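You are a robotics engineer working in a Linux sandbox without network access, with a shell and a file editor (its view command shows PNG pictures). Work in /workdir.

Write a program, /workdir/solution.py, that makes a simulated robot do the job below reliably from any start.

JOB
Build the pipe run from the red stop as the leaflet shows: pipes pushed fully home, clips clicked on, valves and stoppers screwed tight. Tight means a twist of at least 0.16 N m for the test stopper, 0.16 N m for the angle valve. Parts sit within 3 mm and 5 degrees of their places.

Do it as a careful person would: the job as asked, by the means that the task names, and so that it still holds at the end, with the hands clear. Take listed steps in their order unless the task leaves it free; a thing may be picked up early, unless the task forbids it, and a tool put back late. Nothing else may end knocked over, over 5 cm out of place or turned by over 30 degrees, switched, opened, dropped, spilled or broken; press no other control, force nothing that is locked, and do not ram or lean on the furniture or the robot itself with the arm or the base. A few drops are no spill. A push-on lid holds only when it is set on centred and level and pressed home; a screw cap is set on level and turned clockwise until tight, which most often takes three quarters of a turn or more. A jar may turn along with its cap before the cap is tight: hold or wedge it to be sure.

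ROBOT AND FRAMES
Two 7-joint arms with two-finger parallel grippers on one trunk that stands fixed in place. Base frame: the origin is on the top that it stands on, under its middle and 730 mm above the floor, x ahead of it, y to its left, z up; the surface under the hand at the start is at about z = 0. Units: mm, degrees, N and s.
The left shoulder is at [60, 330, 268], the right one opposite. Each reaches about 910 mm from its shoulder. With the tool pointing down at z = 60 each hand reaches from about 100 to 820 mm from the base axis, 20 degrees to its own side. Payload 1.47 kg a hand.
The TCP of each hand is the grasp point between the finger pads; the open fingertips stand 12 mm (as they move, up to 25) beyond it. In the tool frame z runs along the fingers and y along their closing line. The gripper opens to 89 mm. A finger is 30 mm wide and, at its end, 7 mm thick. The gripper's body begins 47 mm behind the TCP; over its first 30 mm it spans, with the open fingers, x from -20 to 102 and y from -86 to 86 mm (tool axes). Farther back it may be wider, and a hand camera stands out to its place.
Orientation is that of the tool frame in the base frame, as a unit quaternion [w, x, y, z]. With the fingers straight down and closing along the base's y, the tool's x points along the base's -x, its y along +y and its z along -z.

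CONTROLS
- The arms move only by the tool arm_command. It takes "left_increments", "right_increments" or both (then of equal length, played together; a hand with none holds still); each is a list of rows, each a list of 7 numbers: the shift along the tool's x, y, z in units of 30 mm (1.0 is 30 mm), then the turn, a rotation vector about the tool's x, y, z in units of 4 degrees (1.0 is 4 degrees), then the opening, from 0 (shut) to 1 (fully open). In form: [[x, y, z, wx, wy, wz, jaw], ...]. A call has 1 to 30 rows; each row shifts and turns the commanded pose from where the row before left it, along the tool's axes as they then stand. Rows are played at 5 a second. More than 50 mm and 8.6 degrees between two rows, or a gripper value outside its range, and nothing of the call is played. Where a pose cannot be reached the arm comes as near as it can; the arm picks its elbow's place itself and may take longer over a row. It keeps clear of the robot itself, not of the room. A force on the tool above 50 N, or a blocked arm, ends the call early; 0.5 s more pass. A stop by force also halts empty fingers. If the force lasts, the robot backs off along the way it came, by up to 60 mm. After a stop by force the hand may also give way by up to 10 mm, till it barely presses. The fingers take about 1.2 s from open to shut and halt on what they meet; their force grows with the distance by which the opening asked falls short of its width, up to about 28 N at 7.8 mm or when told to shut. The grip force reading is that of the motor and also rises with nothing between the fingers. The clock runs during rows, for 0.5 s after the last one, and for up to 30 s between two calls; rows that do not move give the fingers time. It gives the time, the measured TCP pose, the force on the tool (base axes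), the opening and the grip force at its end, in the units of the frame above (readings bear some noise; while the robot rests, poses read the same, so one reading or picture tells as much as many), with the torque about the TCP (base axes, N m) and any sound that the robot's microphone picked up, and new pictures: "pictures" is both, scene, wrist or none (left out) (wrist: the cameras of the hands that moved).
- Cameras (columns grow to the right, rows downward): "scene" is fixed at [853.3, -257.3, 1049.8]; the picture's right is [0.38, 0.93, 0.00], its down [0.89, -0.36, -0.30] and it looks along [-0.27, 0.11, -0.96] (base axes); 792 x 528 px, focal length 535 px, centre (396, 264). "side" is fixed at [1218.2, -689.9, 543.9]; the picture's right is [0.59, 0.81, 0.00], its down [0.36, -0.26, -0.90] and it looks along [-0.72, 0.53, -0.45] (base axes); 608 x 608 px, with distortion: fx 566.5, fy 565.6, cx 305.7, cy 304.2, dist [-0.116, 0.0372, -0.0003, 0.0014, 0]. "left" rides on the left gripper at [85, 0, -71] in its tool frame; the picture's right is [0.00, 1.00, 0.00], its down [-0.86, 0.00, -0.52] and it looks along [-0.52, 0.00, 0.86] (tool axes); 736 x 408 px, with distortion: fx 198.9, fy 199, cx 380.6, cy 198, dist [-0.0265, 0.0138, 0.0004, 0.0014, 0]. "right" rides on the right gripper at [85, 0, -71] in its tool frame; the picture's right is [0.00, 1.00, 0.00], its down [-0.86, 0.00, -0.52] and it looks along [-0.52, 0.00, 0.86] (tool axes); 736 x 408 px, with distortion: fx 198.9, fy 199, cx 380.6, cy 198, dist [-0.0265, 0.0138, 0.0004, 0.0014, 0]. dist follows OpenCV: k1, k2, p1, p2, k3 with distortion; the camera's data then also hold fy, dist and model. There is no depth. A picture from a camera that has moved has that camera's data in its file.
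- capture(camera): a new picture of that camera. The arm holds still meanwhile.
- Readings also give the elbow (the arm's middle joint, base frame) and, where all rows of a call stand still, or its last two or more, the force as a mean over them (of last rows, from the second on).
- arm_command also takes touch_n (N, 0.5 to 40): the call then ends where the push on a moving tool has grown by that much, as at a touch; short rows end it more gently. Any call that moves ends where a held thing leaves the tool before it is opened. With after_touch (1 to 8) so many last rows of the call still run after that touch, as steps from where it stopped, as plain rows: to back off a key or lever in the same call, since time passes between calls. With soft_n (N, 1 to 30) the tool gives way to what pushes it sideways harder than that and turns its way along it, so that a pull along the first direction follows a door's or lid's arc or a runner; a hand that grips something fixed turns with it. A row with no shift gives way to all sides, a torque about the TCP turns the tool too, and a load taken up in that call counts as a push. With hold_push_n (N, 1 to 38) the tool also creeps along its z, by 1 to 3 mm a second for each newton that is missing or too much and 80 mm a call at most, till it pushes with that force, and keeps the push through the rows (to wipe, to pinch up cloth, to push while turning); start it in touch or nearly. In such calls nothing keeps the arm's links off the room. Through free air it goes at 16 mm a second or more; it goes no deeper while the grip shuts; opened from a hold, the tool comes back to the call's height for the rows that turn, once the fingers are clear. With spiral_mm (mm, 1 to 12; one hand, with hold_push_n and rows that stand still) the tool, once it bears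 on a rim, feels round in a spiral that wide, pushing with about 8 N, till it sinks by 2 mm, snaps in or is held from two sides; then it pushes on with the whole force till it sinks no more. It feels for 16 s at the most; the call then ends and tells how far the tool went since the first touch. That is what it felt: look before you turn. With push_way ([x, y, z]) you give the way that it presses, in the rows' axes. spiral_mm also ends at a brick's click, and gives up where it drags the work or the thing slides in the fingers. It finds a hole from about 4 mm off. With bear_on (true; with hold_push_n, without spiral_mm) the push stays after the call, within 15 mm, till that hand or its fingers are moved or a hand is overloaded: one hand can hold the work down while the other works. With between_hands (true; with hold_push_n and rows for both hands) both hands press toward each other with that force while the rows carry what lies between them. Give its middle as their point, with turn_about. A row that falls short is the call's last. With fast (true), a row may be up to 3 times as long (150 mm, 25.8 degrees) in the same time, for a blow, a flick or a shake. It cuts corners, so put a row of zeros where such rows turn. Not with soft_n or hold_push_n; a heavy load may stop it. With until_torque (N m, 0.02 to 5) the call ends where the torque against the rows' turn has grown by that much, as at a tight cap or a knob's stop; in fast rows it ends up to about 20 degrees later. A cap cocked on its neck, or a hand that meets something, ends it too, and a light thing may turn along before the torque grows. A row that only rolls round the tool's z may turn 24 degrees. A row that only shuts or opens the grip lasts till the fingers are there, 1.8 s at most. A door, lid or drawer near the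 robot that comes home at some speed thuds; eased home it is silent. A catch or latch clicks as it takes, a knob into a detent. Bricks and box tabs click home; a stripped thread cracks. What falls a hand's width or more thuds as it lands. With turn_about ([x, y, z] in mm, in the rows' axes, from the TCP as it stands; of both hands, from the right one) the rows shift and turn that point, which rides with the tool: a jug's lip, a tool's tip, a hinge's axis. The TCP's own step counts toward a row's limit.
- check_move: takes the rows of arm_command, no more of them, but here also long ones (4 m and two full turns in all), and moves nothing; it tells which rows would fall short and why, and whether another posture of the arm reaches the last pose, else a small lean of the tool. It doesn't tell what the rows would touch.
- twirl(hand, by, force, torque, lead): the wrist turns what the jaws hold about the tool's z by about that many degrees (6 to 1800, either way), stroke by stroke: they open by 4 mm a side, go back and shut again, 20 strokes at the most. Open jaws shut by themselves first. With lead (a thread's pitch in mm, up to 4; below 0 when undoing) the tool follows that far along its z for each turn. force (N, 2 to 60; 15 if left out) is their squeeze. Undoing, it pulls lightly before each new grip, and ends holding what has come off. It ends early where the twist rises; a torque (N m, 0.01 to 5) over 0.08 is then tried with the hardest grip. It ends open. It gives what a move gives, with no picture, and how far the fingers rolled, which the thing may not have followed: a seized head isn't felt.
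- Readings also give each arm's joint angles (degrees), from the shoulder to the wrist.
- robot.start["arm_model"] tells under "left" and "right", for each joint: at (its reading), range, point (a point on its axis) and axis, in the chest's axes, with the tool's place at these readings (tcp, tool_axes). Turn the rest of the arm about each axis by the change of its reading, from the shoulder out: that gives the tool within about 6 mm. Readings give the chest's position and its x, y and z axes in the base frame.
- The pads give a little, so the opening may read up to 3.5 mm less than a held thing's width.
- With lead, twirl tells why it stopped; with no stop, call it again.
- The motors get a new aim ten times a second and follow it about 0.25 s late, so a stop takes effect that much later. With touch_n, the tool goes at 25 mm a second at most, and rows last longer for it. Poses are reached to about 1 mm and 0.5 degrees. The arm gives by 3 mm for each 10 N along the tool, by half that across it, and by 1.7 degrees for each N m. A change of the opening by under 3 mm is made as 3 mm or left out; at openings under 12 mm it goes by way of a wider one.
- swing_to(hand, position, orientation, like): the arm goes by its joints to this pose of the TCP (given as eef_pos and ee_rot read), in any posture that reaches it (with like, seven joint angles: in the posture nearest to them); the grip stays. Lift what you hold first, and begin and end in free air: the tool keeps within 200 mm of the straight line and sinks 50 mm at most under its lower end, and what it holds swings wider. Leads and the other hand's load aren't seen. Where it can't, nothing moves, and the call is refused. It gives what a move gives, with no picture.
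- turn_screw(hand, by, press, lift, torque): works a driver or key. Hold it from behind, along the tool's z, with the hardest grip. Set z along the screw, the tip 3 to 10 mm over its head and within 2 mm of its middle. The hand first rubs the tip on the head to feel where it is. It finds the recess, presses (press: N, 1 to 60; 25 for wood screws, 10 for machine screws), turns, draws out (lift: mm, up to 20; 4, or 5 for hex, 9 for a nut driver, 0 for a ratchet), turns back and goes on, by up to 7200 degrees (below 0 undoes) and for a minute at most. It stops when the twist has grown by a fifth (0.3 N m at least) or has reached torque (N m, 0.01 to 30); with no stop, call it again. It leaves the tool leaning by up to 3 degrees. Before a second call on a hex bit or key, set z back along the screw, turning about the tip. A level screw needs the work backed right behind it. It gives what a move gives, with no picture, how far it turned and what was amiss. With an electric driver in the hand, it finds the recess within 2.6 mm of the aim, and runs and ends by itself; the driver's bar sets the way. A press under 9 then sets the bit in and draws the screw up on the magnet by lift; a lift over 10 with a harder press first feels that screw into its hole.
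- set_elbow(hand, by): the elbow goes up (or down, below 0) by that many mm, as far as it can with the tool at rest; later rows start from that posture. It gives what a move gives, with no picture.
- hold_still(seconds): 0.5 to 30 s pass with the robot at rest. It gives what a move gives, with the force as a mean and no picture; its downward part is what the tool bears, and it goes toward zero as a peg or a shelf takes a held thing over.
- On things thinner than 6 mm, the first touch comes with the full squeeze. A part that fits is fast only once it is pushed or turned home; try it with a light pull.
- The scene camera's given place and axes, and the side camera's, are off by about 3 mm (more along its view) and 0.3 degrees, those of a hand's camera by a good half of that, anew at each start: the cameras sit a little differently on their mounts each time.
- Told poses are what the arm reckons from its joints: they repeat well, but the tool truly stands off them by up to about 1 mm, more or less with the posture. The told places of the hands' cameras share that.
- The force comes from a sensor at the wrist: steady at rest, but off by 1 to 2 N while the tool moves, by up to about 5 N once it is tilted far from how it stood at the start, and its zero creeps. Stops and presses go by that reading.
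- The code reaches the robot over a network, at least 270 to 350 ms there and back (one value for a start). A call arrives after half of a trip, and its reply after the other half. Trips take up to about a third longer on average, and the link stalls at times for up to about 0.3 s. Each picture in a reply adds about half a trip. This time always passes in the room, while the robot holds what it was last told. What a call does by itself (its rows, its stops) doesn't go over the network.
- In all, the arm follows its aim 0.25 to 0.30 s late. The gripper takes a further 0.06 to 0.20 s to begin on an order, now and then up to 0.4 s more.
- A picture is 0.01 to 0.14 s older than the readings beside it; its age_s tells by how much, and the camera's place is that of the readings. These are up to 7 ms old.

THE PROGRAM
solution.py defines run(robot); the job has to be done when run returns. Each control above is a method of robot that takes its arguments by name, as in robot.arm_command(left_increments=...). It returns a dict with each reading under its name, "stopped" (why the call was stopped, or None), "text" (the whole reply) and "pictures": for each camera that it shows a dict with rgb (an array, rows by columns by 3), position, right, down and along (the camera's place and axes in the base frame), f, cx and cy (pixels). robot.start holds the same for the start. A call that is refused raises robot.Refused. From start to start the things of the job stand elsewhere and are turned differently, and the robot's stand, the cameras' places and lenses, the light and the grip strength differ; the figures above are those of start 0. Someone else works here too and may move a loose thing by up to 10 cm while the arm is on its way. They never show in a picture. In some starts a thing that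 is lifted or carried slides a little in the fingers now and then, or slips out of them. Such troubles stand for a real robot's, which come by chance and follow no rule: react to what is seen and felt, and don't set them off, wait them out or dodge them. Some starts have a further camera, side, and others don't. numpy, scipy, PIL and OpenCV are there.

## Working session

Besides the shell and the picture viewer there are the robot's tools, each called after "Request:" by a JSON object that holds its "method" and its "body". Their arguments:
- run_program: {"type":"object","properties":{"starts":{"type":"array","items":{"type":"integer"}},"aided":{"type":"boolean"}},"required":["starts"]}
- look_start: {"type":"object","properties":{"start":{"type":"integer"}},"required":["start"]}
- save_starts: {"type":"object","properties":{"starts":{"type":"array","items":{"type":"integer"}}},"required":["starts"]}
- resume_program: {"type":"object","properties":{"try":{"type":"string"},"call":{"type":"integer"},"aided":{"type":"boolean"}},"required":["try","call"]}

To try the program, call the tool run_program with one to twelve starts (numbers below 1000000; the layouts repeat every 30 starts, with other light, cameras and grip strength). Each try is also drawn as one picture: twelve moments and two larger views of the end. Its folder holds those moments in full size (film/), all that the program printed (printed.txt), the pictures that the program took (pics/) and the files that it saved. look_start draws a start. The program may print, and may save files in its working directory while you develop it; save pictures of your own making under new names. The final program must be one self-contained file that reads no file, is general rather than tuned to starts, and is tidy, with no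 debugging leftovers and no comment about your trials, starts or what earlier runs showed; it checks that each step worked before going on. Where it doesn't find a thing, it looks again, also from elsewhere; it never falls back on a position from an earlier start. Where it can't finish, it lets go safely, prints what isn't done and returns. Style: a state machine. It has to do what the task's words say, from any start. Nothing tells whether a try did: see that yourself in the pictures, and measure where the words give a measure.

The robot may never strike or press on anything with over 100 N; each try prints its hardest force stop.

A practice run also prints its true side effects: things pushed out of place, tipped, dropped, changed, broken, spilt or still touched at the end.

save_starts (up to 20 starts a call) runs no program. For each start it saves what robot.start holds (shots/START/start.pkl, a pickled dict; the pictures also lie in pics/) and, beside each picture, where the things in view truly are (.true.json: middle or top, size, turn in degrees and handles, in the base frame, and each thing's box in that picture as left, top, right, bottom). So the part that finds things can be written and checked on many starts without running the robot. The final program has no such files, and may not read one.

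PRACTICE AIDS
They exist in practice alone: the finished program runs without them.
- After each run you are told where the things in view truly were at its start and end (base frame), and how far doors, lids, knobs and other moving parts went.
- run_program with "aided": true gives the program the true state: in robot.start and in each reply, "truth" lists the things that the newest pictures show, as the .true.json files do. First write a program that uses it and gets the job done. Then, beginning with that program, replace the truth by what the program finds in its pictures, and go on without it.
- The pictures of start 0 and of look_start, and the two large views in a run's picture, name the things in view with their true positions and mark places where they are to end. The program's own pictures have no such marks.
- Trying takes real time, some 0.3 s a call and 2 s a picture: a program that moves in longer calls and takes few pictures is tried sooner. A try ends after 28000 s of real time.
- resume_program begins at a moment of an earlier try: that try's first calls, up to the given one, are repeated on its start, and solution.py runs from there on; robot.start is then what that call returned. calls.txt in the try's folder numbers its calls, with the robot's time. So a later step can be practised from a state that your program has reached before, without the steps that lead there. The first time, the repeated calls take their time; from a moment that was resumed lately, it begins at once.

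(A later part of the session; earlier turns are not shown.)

View /workdir/v/a.png

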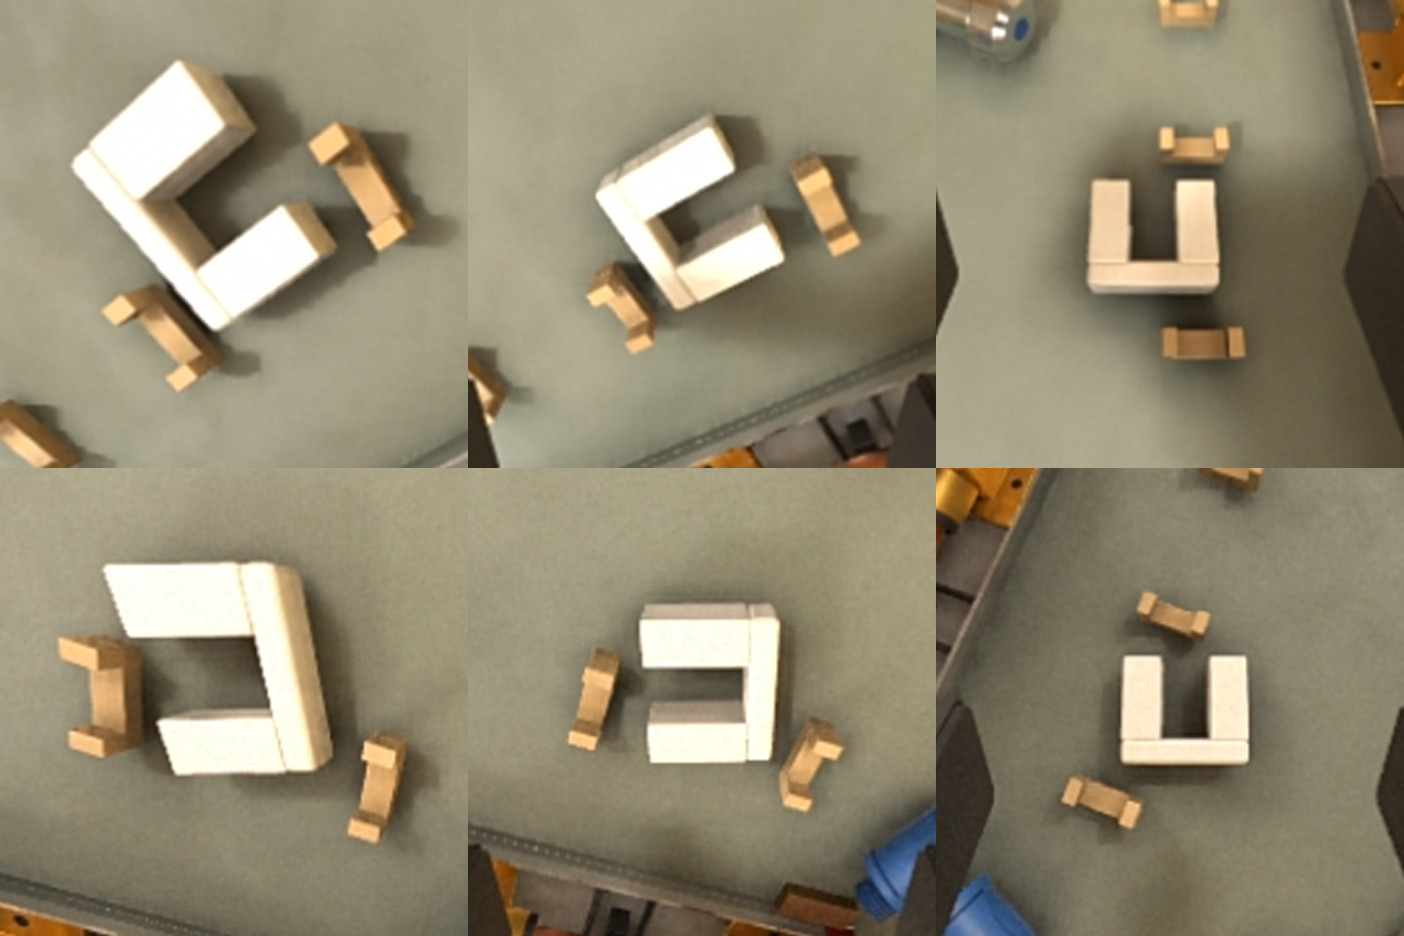

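```bash
cd /workdir; ls runs/040_start128/pics/*scene* | tail -2; sed -n 372,462p runs/040_start128/log.txt | cut -c1-210; cp $(ls runs/040_start128/pics/*scene.png | tail -1) v/a.png
```

```text
runs/040_start128/pics/954_scene.json
runs/040_start128/pics/954_scene.png
VERIFY valve on tee 2 @2263/2915
  measure tee [49.1 -0.  16.3] #158 at [465.  29.  40.] err [ 0.4 -0.4  0.5] tilt 0/0
  verify plain 1.01 [-0.2  0.2  0.4] [ 0.1 -0.4 63.7] #158 at [462.  30.  84.] err [-5.9 -1.2  0.9] tilt 0/0
FIND stopper on elbow 1 @2276/2929
  recognise blue stopper plain 0.95 ev 396  #161 at [ 661. -281.   27.] err [1.2 0.3 1.2] tilt 91/92
PLAN stopper on elbow 1 @2296/2948
  hop stopper right cost 12.5 final False width 28 lean 46 -> 45 [-16.   0.  40.] to [ 636. -242.   15.]
PICK stopper on elbow 1 @2296/2952
  hover plain 0.81 [-0.9  0.5 -0. ] leeway 6.0 #162 at [ 660. -280.   27.] err [0.4 0.9 1.2] tilt 91/92
  gap 26.9 [ 0.  -0.1  0.3] 27.6
CARRY stopper on elbow 1 @2320/2972
  ! right stopped in row 7 (right hand): the held thing left the tool; the commanded pose is now the measured one @2328
SETBACK stopped in row 7 (right hand): the held thing left the tool; the commanded pose is now the measured one @2328/2983
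RECOVER stopper on elbow 1 @2328/2983
SURVEY stopper on elbow 1 @2340/2993
  parts wh??(643 239) ch??(621 21) ch??(596 -52) bl(660 -280) bl(514 279) co?(552 -422) ch?(713 -420)
SECURE stopper on elbow 1 @2340/2995
FIND stopper on elbow 1 @2340/2995
  recognise blue stopper plain 0.34 ev 15 tumbled #165 at [ 640. -257.   29.] err [ 45.4 535.8  15.4] tilt 84/92
SURVEY stopper on elbow 1 @2355/3012
  parts wh??(643 239) ch??(621 21) ch??(596 -52) bl??(660 -280) bl(514 279) ch?(714 -420)
SECURE stopper on elbow 1 @2366/3024
FIND stopper on elbow 1 @2366/3024
  recognise blue stopper plain 1.01 ev 423  #168 at [512. 279.  27.] err [0.3 0.4 0.8] tilt 91/92
PLAN stopper on elbow 1 @2380/3037
  hop stopper left cost 24.5 final False width 28 lean 2 -> 1 [-16.   0.  24.] to [634. -40.  27.]
PICK stopper on elbow 1 @2380/3050
  hover plain 1.05 [-0.3 -0.  -0. ] leeway 6.0 #169 at [512. 279.  27.] err [0.1 0.1 0.8] tilt 91/92
  gap 28.3 [0.1 0.6 0.2] 27.4
CARRY stopper on elbow 1 @2408/3072
  in hand firm plain 0.64 ev 46 [-0. -0.  0.] [ 0.   0.2 -0.1] #170 at [620. -23.  84.] err [-1.  -1.   1.3] tilt 91/96
  in hand slid plain 0.81 ev 67 [ 0.1 -0.1  1. ] [-0.   6.6 -0.1] #170 at [620. -23.  84.] err [-0.9 -1.1  0.5] tilt 98/96
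  target moved [-0.7  0.2  0.4]
SET_DOWN stopper on elbow 1 @2420/3087
  landed 1.8 [-0.3  0.1  0.2] [-0.2 -0. ]
FIND stopper on elbow 1 @2434/3102
  recognise blue stopper plain 1.06 ev 426  #173 at [620. -23.  27.] err [ 0.1 -0.1  0.9] tilt 91/92
PLAN stopper on elbow 1 @2444/3113
  hop stopper right cost 13.0 final False width 28 lean 46 -> 45 [-16.   0.  40.] to [ 636. -242.   15.]
PICK stopper on elbow 1 @2444/3115
  hover plain 0.87 [ 0.   1.1 -0. ] leeway 6.0 #174 at [620. -22.  27.] err [-0.   0.9  0.9] tilt 91/92
  gap 26.3 [ 0.  -0.5  0.3] 27.7
CARRY stopper on elbow 1 @2474/3141
  in hand firm plain 0.90 ev 70 [-0.   0.   0.3] [ 0.  -0.2 -0. ] #175 at [ 636. -242.   92.] err [ 0.6 -0.9  1.4] tilt 0/1
  in hand slid plain 0.88 ev 76 [0.1 0.  0. ] [ 0.1 -6.7 -0.1] #175 at [ 636. -241.   93.] err [ 0.8 -0.4  2. ] tilt 7/1
  target moved [ 1.   0.3 -0.6]
SET_DOWN stopper on elbow 1 @2490/3161
  landed 2.0 [ 0.4 -0.1  1.1] [ 0.2 -0.4]
FIND stopper on elbow 1 @2504/3175
  recognise blue stopper plain 1.00 ev 558  #178 at [ 637. -241.   38.] err [ 1.4 -0.5  1.1] tilt 0/0
PLAN stopper on elbow 1 @2518/3189
  hop stopper right cost 1.9 final True width 28 lean 0 -> 0 [ 0.  0. 47.] to [ 464. -212.   53.]
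PICK stopper on elbow 1 @2518/3189
  hover plain 0.97 [-0.3  0.6  0. ] leeway 6.0 #179 at [ 637. -240.   38.] err [1.1 0.1 1.1] tilt 0/0
  gap 26.9 [-0.4 -0.3  0.2] 27.5
CARRY stopper on elbow 1 @2534/3203
  ! right stopped in row 3 (right hand): the held thing left the tool; the commanded pose is now the measured one @2536
SETBACK stopped in row 3 (right hand): the held thing left the tool; the commanded pose is now the measured one @2536/3206
RECOVER stopper on elbow 1 @2536/3206
SURVEY stopper on elbow 1 @2546/3214
  parts wh??(643 239) ch??(621 21) ch??(596 -52) bl??(660 -280) bl(637 -239) co?(249 -316) ch?(714 -420)
SECURE stopper on elbow 1 @2546/3216
FIND stopper on elbow 1 @2546/3216
  recognise blue stopper plain 0.94 ev 495  #182 at [ 636. -241.   38.] err [1.4 0.4 1.4] tilt 1/0
PLAN stopper on elbow 1 @2563/3230
  hop stopper right cost 2.1 final True width 28 lean 0 -> 0 [ 0.  0. 51.] to [ 464. -212.   53.]
PICK stopper on elbow 1 @2563/3231
  hover plain 1.16 [-0.4 -0.7  0. ] leeway 6.0 #183 at [ 636. -241.   38.] err [ 1.  -0.3  1.4] tilt 0/0
  gap 26.9 [-0.1 -0.1 -0.1] 27.4
CARRY stopper on elbow 1 @2579/3243
  in hand firm plain 0.79 ev 68 [-0.  -0.   0.1] [0.  0.1 0. ] #184 at [ 464. -212.  109.] err [0.7 1.  1.1] tilt 0/0
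  in hand slid plain 0.81 ev 71 [-0.8 -0.1  0.9] [0.  0.5 0. ] #184 at [ 464. -213.  108.] err [0.7 0.4 0.3] tilt 1/0
  measure elbow [-186.8    0.3   16.7] #184 at [ 466. -205.   40.] err [0.4 0.6 0.5] tilt 0/0
  target moved [ 2.3  0.3 -0. ]
SET_DOWN stopper on elbow 1 @2592/3256
  landed 6.4 [-0.4  0.3  0.3] [ 0.4 -0.2]
DRIVE stopper on elbow 1 @2598/3263
  twirl fingers rolled: 1085.0 | strokes: 8 | stopped: the twist at the wrist rose to the torque asked for [ 466.8 -211.6  103.8]
  creep 3.6
VERIFY stopper on elbow 1 @2675/3360
  measure elbow [-189.1   -0.1   16. ] #187 at [ 467. -205.   40.] err [0.9 0.7 0.5] tilt 0/0
  verify plain 0.98 [-0.1  0.1  1. ] [-0.4 -0.3 -0.8] #187 at [ 467. -212.   75.] err [0.8 0.5 1.5] tilt 0/0
FIND stopper on elbow 2 @2685/3370
SETBACK no stopper was found @2685/3370
RECOVER stopper on elbow 2 @2685/3370
SURVEY stopper on elbow 2 @2695/3378
  parts wh??(643 239) ch??(621 21) ch??(596 -52) bl??(660 -280) ch?(712 -420) br?(496 556) wh?(655 554)
SECURE stopper on elbow 2 @2722/3401
FIND stopper on elbow 2 @2722/3401
SETBACK no stopper was found @2722/3401
RECOVER stopper on elbow 2 @2722/3401
```

View /workdir/v/a.png

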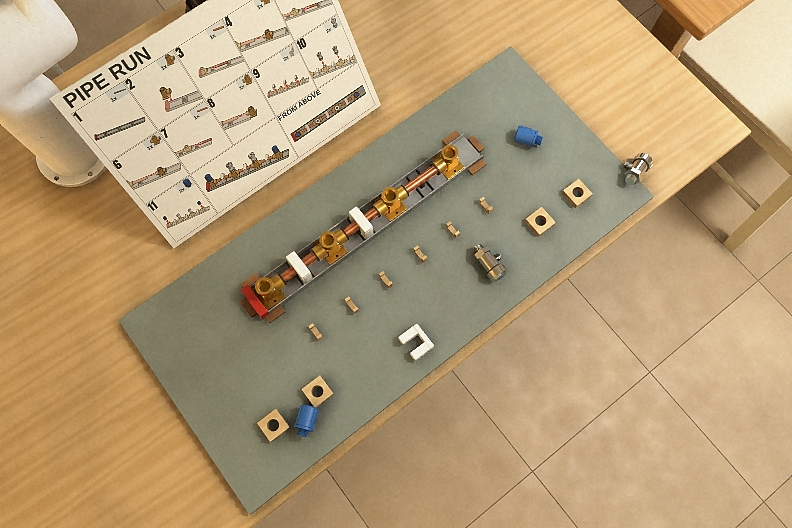

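```bash
cd /workdir; ls runs/040_start128/pics/ | grep scene.png | sort -n | tr '\n' ' '; awk '$1>2318 && $1<2345' runs/040_start128/trace.txt | cut -c1-150; python3 - <<'E'
import cv2,glob,os,numpy as np
fs=sorted(glob.glob('/workdir/runs/040_start128/pics/*scene.png'),key=lambda f:int(os.path.basename(f).split('_')[0]))
ims=[cv2.imread(f) for f in (fs[-10],fs[-9],fs[-8],fs[-1])]
cv2.imwrite('/workdir/v/a.png',np.vstack([np.hstack(ims[:2]),np.hstack(ims[2:])]))
E
```

```text
000_scene.png 008_scene.png 940_scene.png 954_scene.png 1087_scene.png 1101_scene.png 1136_scene.png 1150_scene.png 1395_scene.png 1409_scene.png 1510_scene.png 1558_scene.png 1579_scene.png 1600_scene.png 1621_scene.png 1642_scene.png 1663_scene.png 2318.6 r arm_c 1 {'touch_n': 3.5} [ 648.3 -264.6   42.9] F [0.2 0.  0.2] M [-0.16 -0.25  0.12] gap 40.0 J [ 36  37 -22 110 -62  36 123] 
2320.2 r arm_c 1  [ 648.3 -264.7   42.8] F [ 0.  -0.1  0.3] M [-0.13 -0.26  0.14] gap 26.9 J [ 36  37 -22 110 -62  36 123] 
2321.9 r arm_c 3  [ 648.3 -265.4   97.7] F [ 0.2  0.  -0.3] M [-0.18 -0.28  0.11] gap 26.9 J [ 36  29 -21 112 -59  40 117] 
2325.1 r arm_c 12  [ 661.5 -263.   115.5] F [-0.9 -0.5  0.4] M [-0.08 -0.34  0.33] gap 26.9 J [ 28  36  -9  94 -49  62  33] 
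2326.4 r swing 0  [ 660.5 -262.4  114. ] F [-0.6 -0.2  0.4] M [-0.09 -0.3   0.29] gap 26.9 J [ 37  37 -20  96 -44  59  31] 
2328.5 r arm_c 12  [ 652.6 -248.2  114.6] F [-0.9 -0.7  0.9] M [-0.03 -0.34  0.37] gap 0.0 J [ 32  41 -12  87 -40  70 -10] stopped in row 7 (right han
2329.7 r arm_c 1  [ 652.5 -248.1  114.4] F [-1.  -0.5  0.8] M [-0.06 -0.35  0.37] gap 0.0 J [ 32  41 -12  87 -40  70 -10] 
2330.9 r arm_c 1  [ 652.2 -248.1  122.2] F [-1.  -0.5  0.7] M [-0.06 -0.36  0.37] gap 0.0 J [ 32  40 -12  87 -40  71 -11] 
2333.2 r arm_c 1  [ 652.4 -248.1  122.3] F [-0.9 -0.6  0.9] M [-0.04 -0.34  0.36] gap 88.8 J [ 32  40 -12  87 -40  71 -11] 
2336.0 r swing 0  [ 527.7 -463.   290.8] F [-0.5 -0.8  0.6] M [-0.07 -0.39  0.24] gap 88.8 J [ 20   4 -23 106 -28  77   4] 
2337.8 r swing 0  [ 330.3 -539.1  329.8] F [ 1.2 -1.1 -0.7] M [-0.04 -0.17  0.01] gap 88.8 J [  4 -33 -31 125 -17  84  19] 
2339.9 r arm_c 2  [ 330.1 -540.3  330. ] F [ 1.2 -1.  -0.4] M [-0.06 -0.18  0.01] gap 88.8 J [  4 -33 -31 125 -17  84  19] 
2344.0 r swing 0  [ 493.8 -459.2  245. ] F [-0.2 -0.1  0. ] M [-0.05 -0.21  0.02] gap 88.8 J [ 12  -5 -27 119  -3  65   2] 
```

View /workdir/v/a.png

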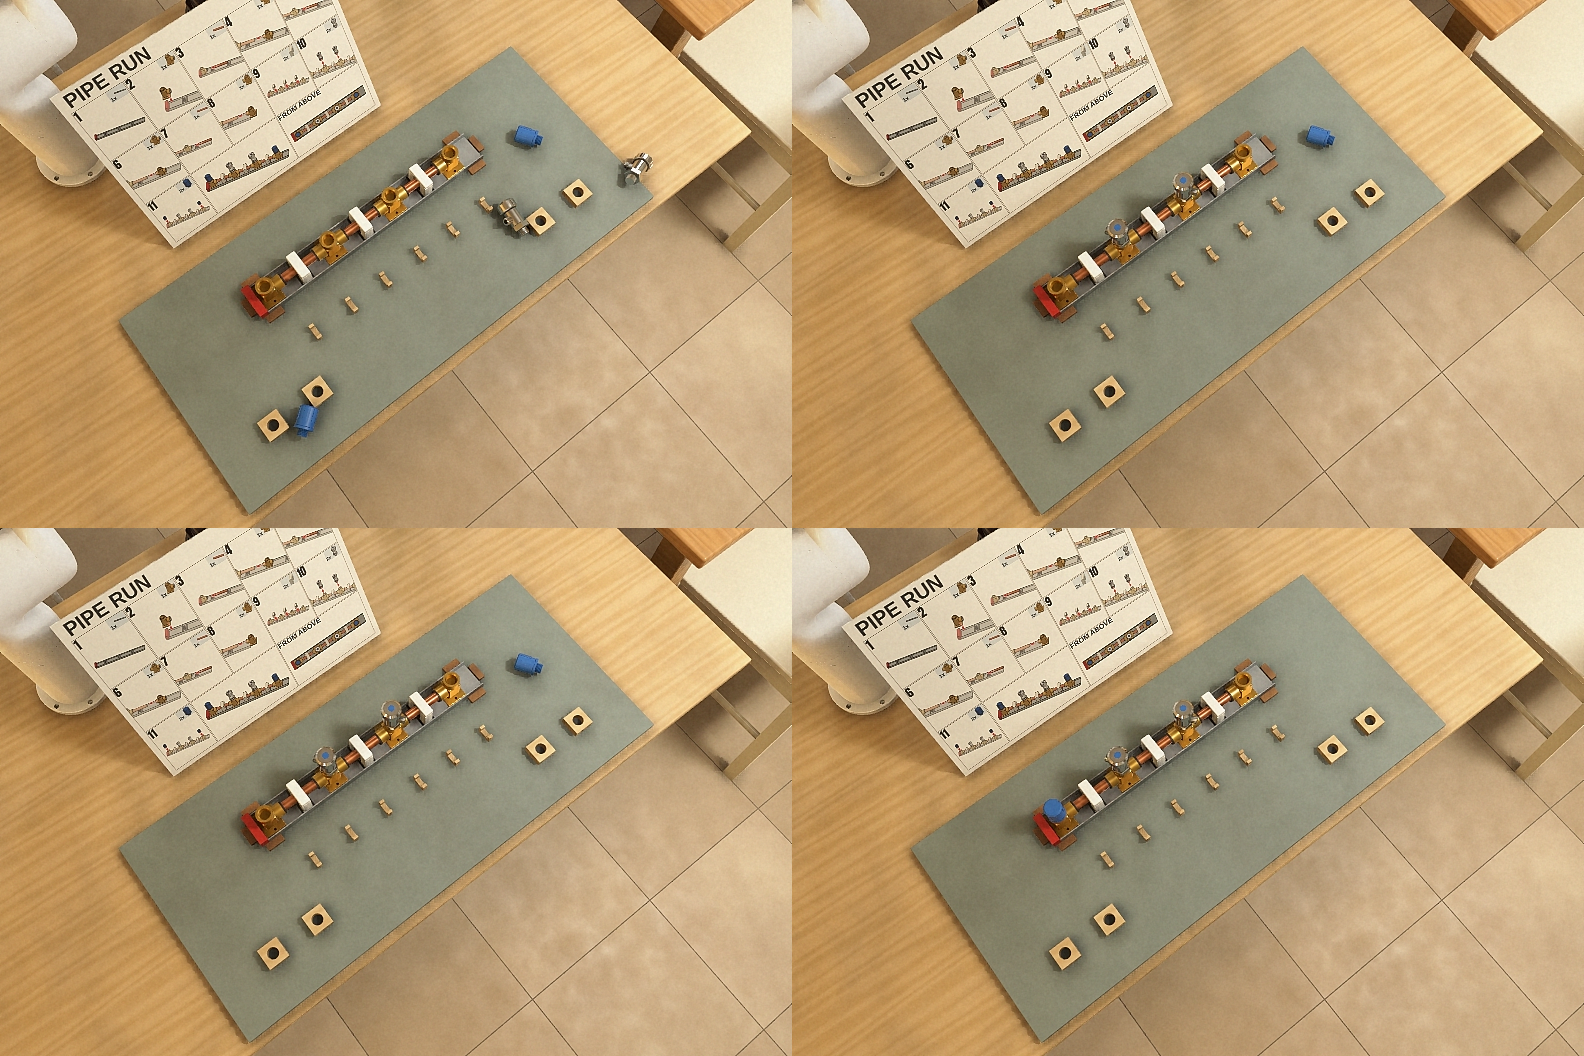

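```bash
cd /workdir; cp -r src src_040; cat /tmp/ed.py; cat src/b_shapes.py src/d_vision.py; cat /tmp/t22.py | head -40
```

```text
def sub(f,a,b,n=1):
    s=open(f).read(); assert s.count(a)>=1,(f,a); assert n!=1 or s.count(a)==1,(f,a,s.count(a)); open(f,'w').write(s.replace(a,b))
def between(f,a,b,new):
    s=open(f).read(); i=s.index(a); j=s.index(b,i) if b else len(s); open(f,'w').write(s[:i]+new+s[j:])
A,B,C,D,E_,F,G,H,I,J=['/workdir/src/%s.py'%n for n in 'a_base b_shapes c_models d_vision e_survey f_kinds g_world h_planner i_hand j_job'.split()]


# ------------------------------------------------------------------- shapes

class Shape:
    """A body made of convex prisms, each an outline drawn out along the z of a pose."""

    def __init__(self, *prisms, creases=True):
        self.prisms = prisms
        edges, planes = zip(*(self.describe(prism) for prism in prisms))
        edges = list(map(np.concatenate, zip(*edges)))
        self.normals, self.offsets = map(np.concatenate, zip(*planes))
        self.first = np.cumsum([0] + [len(offsets) for _, offsets in planes[:-1]])
        bare = (self.outside(edges[0]) < 0.01).sum(1) == 1
        self.points, self.tangents, self.face, self.other_face, self.sharp, self.length = (e[bare] for e in edges)
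        self.sharp &= creases
        self.middle = (self.points.min(0) + self.points.max(0)) / 2

    @staticmethod
    def describe(prism):
        """Points along a prism's edges, with the faces that meet there, and its planes."""
        bottom, top = np.split(corners(prism), 2)
        count = len(top)
        up = np.tile(prism[3][:3, 2], (count, 1))
        sides = unit(np.cross(np.roll(bottom, -1, 0) - bottom, up))
        starts = np.vstack([bottom, top, bottom])
        ways = np.vstack([np.roll(bottom, -1, 0), np.roll(top, -1, 0), top]) - starts
        lengths = np.linalg.norm(ways, axis=1)
        pieces = np.int32(lengths / 2.03) + 1
        edge = np.repeat(np.arange(3 * count), pieces)
        share = np.concatenate([(np.arange(n) + 0.5) / n for n in pieces])
        edges = (starts[edge] + ways[edge] * share[:, None], unit(ways)[edge], np.tile(sides, (3, 1))[edge],
                 np.vstack([-up, up, np.roll(sides, 1, 0)])[edge], (edge < 2 * count) | (count < 9),
                 (lengths / pieces)[edge])
        normals = np.vstack([sides, -up[0], up[0]])
        return edges, (normals, dot(normals, np.vstack([bottom, bottom[0], top[0]])))

    def at(self, pose):
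        """The prisms, carried to a pose."""
        return [(outline, low, high, pose @ own) for outline, low, high, own in self.prisms]

    def outside(self, points):
        """About how far each point lies outside each prism."""
        return np.maximum.reduceat(points @ self.normals.T - self.offsets, self.first, axis=1)

    def exit(self, points, ways):
        """How far along each ray it last leaves the body; minus infinity where it misses."""
        slope = (ways @ self.normals.T).astype(np.float32) + np.float32(1e-7)
        reach = (self.offsets - 0.1 - points @ self.normals.T).astype(np.float32) / slope
        enters = np.maximum.reduceat(np.where(slope < 0, reach, -np.inf), self.first, axis=1)
        leaves = np.minimum.reduceat(np.where(slope > 0, reach, np.inf), self.first, axis=1)
        return np.where(leaves > enters, leaves, -np.inf).max(1)

    def edges(self, pose, eye):
        """The outline and creases that show from the eye: points, tangents and the lengths they stand for."""
        ways = apply(inv(pose), eye) - self.points
        front, other_front = dot(self.face, ways) > 0, dot(self.other_face, ways) > 0
        shown = np.flatnonzero((front ^ other_front) | (front & self.sharp))
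        shown = shown[self.exit(self.points[shown], unit(ways[shown])) < 0]
        return apply(pose, self.points[shown]), self.tangents[shown] @ pose[:3, :3].T, self.length[shown]


def corners(prism):
    outline, low, high, pose = prism
    return apply(pose, np.vstack([np.c_[outline, np.full(len(outline), z)] for z in (low, high)]))


def box(xs, ys, zs):
    (x0, x1), (y0, y1) = sorted(xs), sorted(ys)
    return np.array([(x0, y0), (x1, y0), (x1, y1), (x0, y1)], float), min(zs), max(zs), np.eye(4)


def rod(radius, low, high, pose=np.eye(4), sides=24):
    angles = np.arange(sides) * 2 * np.pi / sides
    return radius * np.c_[np.cos(angles), np.sin(angles)], low, high, pose


def bore(radius, mouth, pose=np.eye(4)):
    """The rim of a hole in a face."""
    return rod(radius, mouth - 1, mouth + 0.02, pose)


def both(half):
    return -half, half


# ------------------------------------------------------------------- vision

def sample(image, pixels):
    """The image's values at sub-pixel places; zero outside."""
    pixels = np.float32(pixels - 0.5)
    values = cv2.remap(image, pixels.reshape(len(pixels), -1, 2), None, cv2.INTER_LINEAR)
    return values.reshape(*pixels.shape[:-1], *image.shape[2:])


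class Picture:
    """A camera's picture, with the direction and strength of the edges in it."""

    def __init__(self, data):
        self.rgb, self.eye = data["rgb"], np.array(data["position"], float)
        self.axes = np.array([data["right"], data["down"], data["along"]], float)
        self.focal = np.array([data["f"], data.get("fy", data["f"])])
        self.centre, self.lens = np.array([data["cx"], data["cy"]]), data.get("dist", np.zeros(5))
        smooth = cv2.GaussianBlur(np.float32(self.rgb), (0, 0), 0.7)
        gx, gy = (cv2.Scharr(smooth, -1, *order, scale=1 / 32) for order in ((1, 0), (0, 1)))
        self.grain = np.dstack([dot(gx, gx) - dot(gy, gy), 2 * dot(gx, gy), dot(gx, gx) + dot(gy, gy)])
        self.faint = 6 * np.median(self.grain[..., 2]) + 6
        self.clear = np.ones(self.rgb.shape[:2], np.float32)

    def project(self, points):
        seen = (points - self.eye) @ self.axes.T
        x, y = np.moveaxis(np.clip(seen[..., :2] / np.maximum(seen[..., 2:], 1), -2.5, 2.5), -1, 0)
        k1, k2, p1, p2, k3 = self.lens
        r = x * x + y * y
        scale = 1 + r * (k1 + r * (k2 + r * k3)) + 2 * (p1 * y + p2 * x)
        return self.centre + self.focal * np.stack([x * scale + p2 * r, y * scale + p1 * r], -1)

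    def cover(self, prisms):
        """Leaves out what these prisms hide."""
        for prism in prisms:
            hull = cv2.convexHull(np.int32(self.project(corners(prism))))
            cv2.fillConvexPoly(self.clear, hull, 0)
            cv2.polylines(self.clear, [hull], True, 0, 5)

    def expect(self, shape, pose):
        """Where a shape's edges should show: points, pixels, doubled directions, and weights in pixels."""
        points, tangents, lengths = shape.edges(pose, self.eye)
        pixels = self.project(points)
        du, dv = (self.project(points + 0.1 * tangents) - pixels).T * 10
        size = np.hypot(du, dv) + 1e-6
        directions = np.c_[dv * dv - du * du, -2 * du * dv] / size[:, None] ** 2
        return points, tangents, pixels, directions, lengths * size * sample(self.clear, pixels)

    def match(self, shape, pose, reach):
        """Looks across each expected edge for a real one within about reach pixels.

        Returns the points, the directions across, the distances in mm, how well each fits (0 to 1), and the weights.
        """
        points, tangents, pixels, directions, weights = self.expect(shape, pose)
        across = unit(np.cross(tangents, points - self.eye))
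        stride = self.project(points + across) - pixels
        per_mm = np.linalg.norm(stride, axis=1) + 1e-6
        steps = np.arange(-np.ceil(2.5 * reach) - 1, np.ceil(2.5 * reach) + 2)
        grain = sample(self.grain, pixels[:, None] + steps[:, None] * (stride / per_mm[:, None])[:, None])
        energy = np.maximum(dot(grain[..., :2], directions[:, None]), 0)
        before, here, after = np.sqrt(energy[:, :-2]), np.sqrt(energy[:, 1:-1]), np.sqrt(energy[:, 2:])
        peak = (here > before) & (here >= after)
        offsets = steps[1:-1] + peak * (after - before) / np.maximum(4 * here - 2 * before - 2 * after, 1e-6)
        energy, total = energy[:, 1:-1], grain[:, 1:-1, 2] + 1e-6
        fits = peak * (energy / total) ** 3 * energy / (energy + self.faint) * np.exp(-(offsets / reach) ** 2 / 2)
        best = np.arange(len(points)), np.argmax(fits * here ** 0.25, axis=1)
        return points, across, offsets[best] / per_mm, fits[best], weights


FREE = (20, 20, 20, 30, 30, 30)


def refine(shape, pose, pictures, slack=FREE, about=None, reaches=(3, 2, 2, 1.4, 1, 1, 0.8, 0.8)):
    """Draws a shape's pose onto the edges in the pictures.

    slack says how far it is likely to be off along and round the axes of the frame about, or of the shape.
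    """
    about = pose @ shift(*shape.middle) if about is None else about
    own, slack, change = inv(about) @ pose, np.array(slack, float), np.zeros(6)
    for reach in reaches:
        matches = [picture.match(shape, pose, reach) for picture in pictures]
        points, across, distances, fits, weights = map(np.concatenate, zip(*matches))
        levers = np.radians(np.cross(points - about[:3, 3], across))
        rows = np.c_[across @ about[:3, :3], levers @ about[:3, :3]] * slack
        weighted = rows.T * fits * weights / 4
        step = np.linalg.solve(weighted @ rows + np.eye(6), weighted @ distances - change)
        change += step
        about = about @ shift(*(step * slack)[:3]) @ spin((step * slack)[3:])
        pose = about @ own
    return pose


def support(shape, pose, pictures):
    """The share of a shape's edges that the pictures bear out, and the evidence in its favour in pixels."""
    fits, weights = map(np.concatenate, zip(*(picture.match(shape, pose, 0.8)[3:] for picture in pictures)))
    return fits @ weights / (weights.sum() + 30), (fits - 0.16) @ weights


def locate(shape, poses, pictures, *options):
    """Refines each of the poses and returns the one that the pictures bear out best."""
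    return max((refine(shape, pose, pictures, *options) for pose in poses), key=lambda pose: support(shape, pose, pictures)[1])


def search(shape, rotations, place, pictures, count, coarse=2):
    """Slides the shape about the place in each of the rotations; returns the poses that lie best on the edges."""
    half = 36 // coarse
    offsets = np.mgrid[-20:21:2, -20:21:2, -14:15:3.5].reshape(3, -1).T
    poses = shift(*place) @ rotations @ shift(*-shape.middle)
    scores = np.zeros((len(poses), len(offsets)), np.float32)
    for picture in pictures:
        field = picture.grain[..., :2] * (picture.clear / (picture.grain[..., 2] + picture.faint))[..., None]
        field = cv2.resize(field, None, fx=1 / coarse, fy=1 / coarse, interpolation=cv2.INTER_AREA)
        padded = np.pad(field, [[half], [half], [0]])
        windows = np.lib.stride_tricks.sliding_window_view(padded, (2 * half + 1,) * 2, axis=(0, 1))
        slides = (picture.project(place + offsets) - picture.project(place)) / coarse + half + 0.5
        for score, pose in zip(scores, poses):
            _, _, pixels, directions, weights = picture.expect(shape, pose)
            u, v = np.clip(np.int32(pixels / coarse), 0, np.array(field.shape[1::-1]) - 1).T
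            votes = np.tensordot(np.float32(directions * weights[:, None]), windows[v, u], 2)
            score += sample(votes, slides) - 0.3 / coarse * weights.sum()
    return [moved(poses[k], offsets[scores[k].argmax()]) for k in np.argsort(-scores.max(1))[:count]]
import sys; sys.path.insert(0,'/workdir'); sys.path.insert(0,'/tmp')
from s20 import *
from rl import *
run='037_start22'; V=load(run); pics=[picture(run,e) for e in V if e['n'] in (127,128,129)]
Wb,L,Lf=R[22]; Wb=moved(Wb,np.array([1,-2,0])); Lf=LF.get(22,Lf)
w=World(); w.bench=Wb; w.rail=Wb@RAIL_ON_BENCH; w.leaflet=inv(Wb)@Lf
for a in arms: a.hurdle=Lf@LEAFLET_TOP; a.parked=True
p=Part('chrome',np.array([620,-104,25.])); w.parts=[p]; print(w.recognise(p,pics),p.pose.round(2))
j=Job.__new__(Job); j.world=w; j.hands=arms; j.stations=leaflet_steps(); j.todo=j.stations[10:]; j.random=np.random.default_rng(0); j.part=p
for s in j.stations[:10]: s.part=Part('x',0*X,kind=s.kind); s.part.put(w.rail@s.place); s.part.fitted=True; w.parts.append(s.part)
pl=j.planner(p)
def lean(g): return angle_between(g['pose'][...,:3,2],-Z).round()
if __name__=='__main__':
  print(Wb.round(1), len(pl.stages[0]), [len(s) for s in pl.stages])
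  for a,g,c in pl.holds(p.pose):
    print(a.name,len(g),sorted(set(zip(g['width'],lean(g)))))
    for l in np.unique(lean(g)):
        k=lean(g)==l
        hs=pl.stopovers(a,g[k],c[k],p.pose,pl.stages[0]); print('  ',l,k.sum(),c[k].min().round(1),len(hs),[(round(h.cost,1),h.target[:2,3].round()) for h in sorted(hs,key=lambda h:h.cost)[:3]])
  t=time.time(); h=pl.plan(p.pose); print(h.cost,h.target.round(2), time.time()-t)
  for a,g,c in pl.holds(h.target):
    print(a.name,len(g),sorted(set(zip(g['width'],lean(g)))))
```

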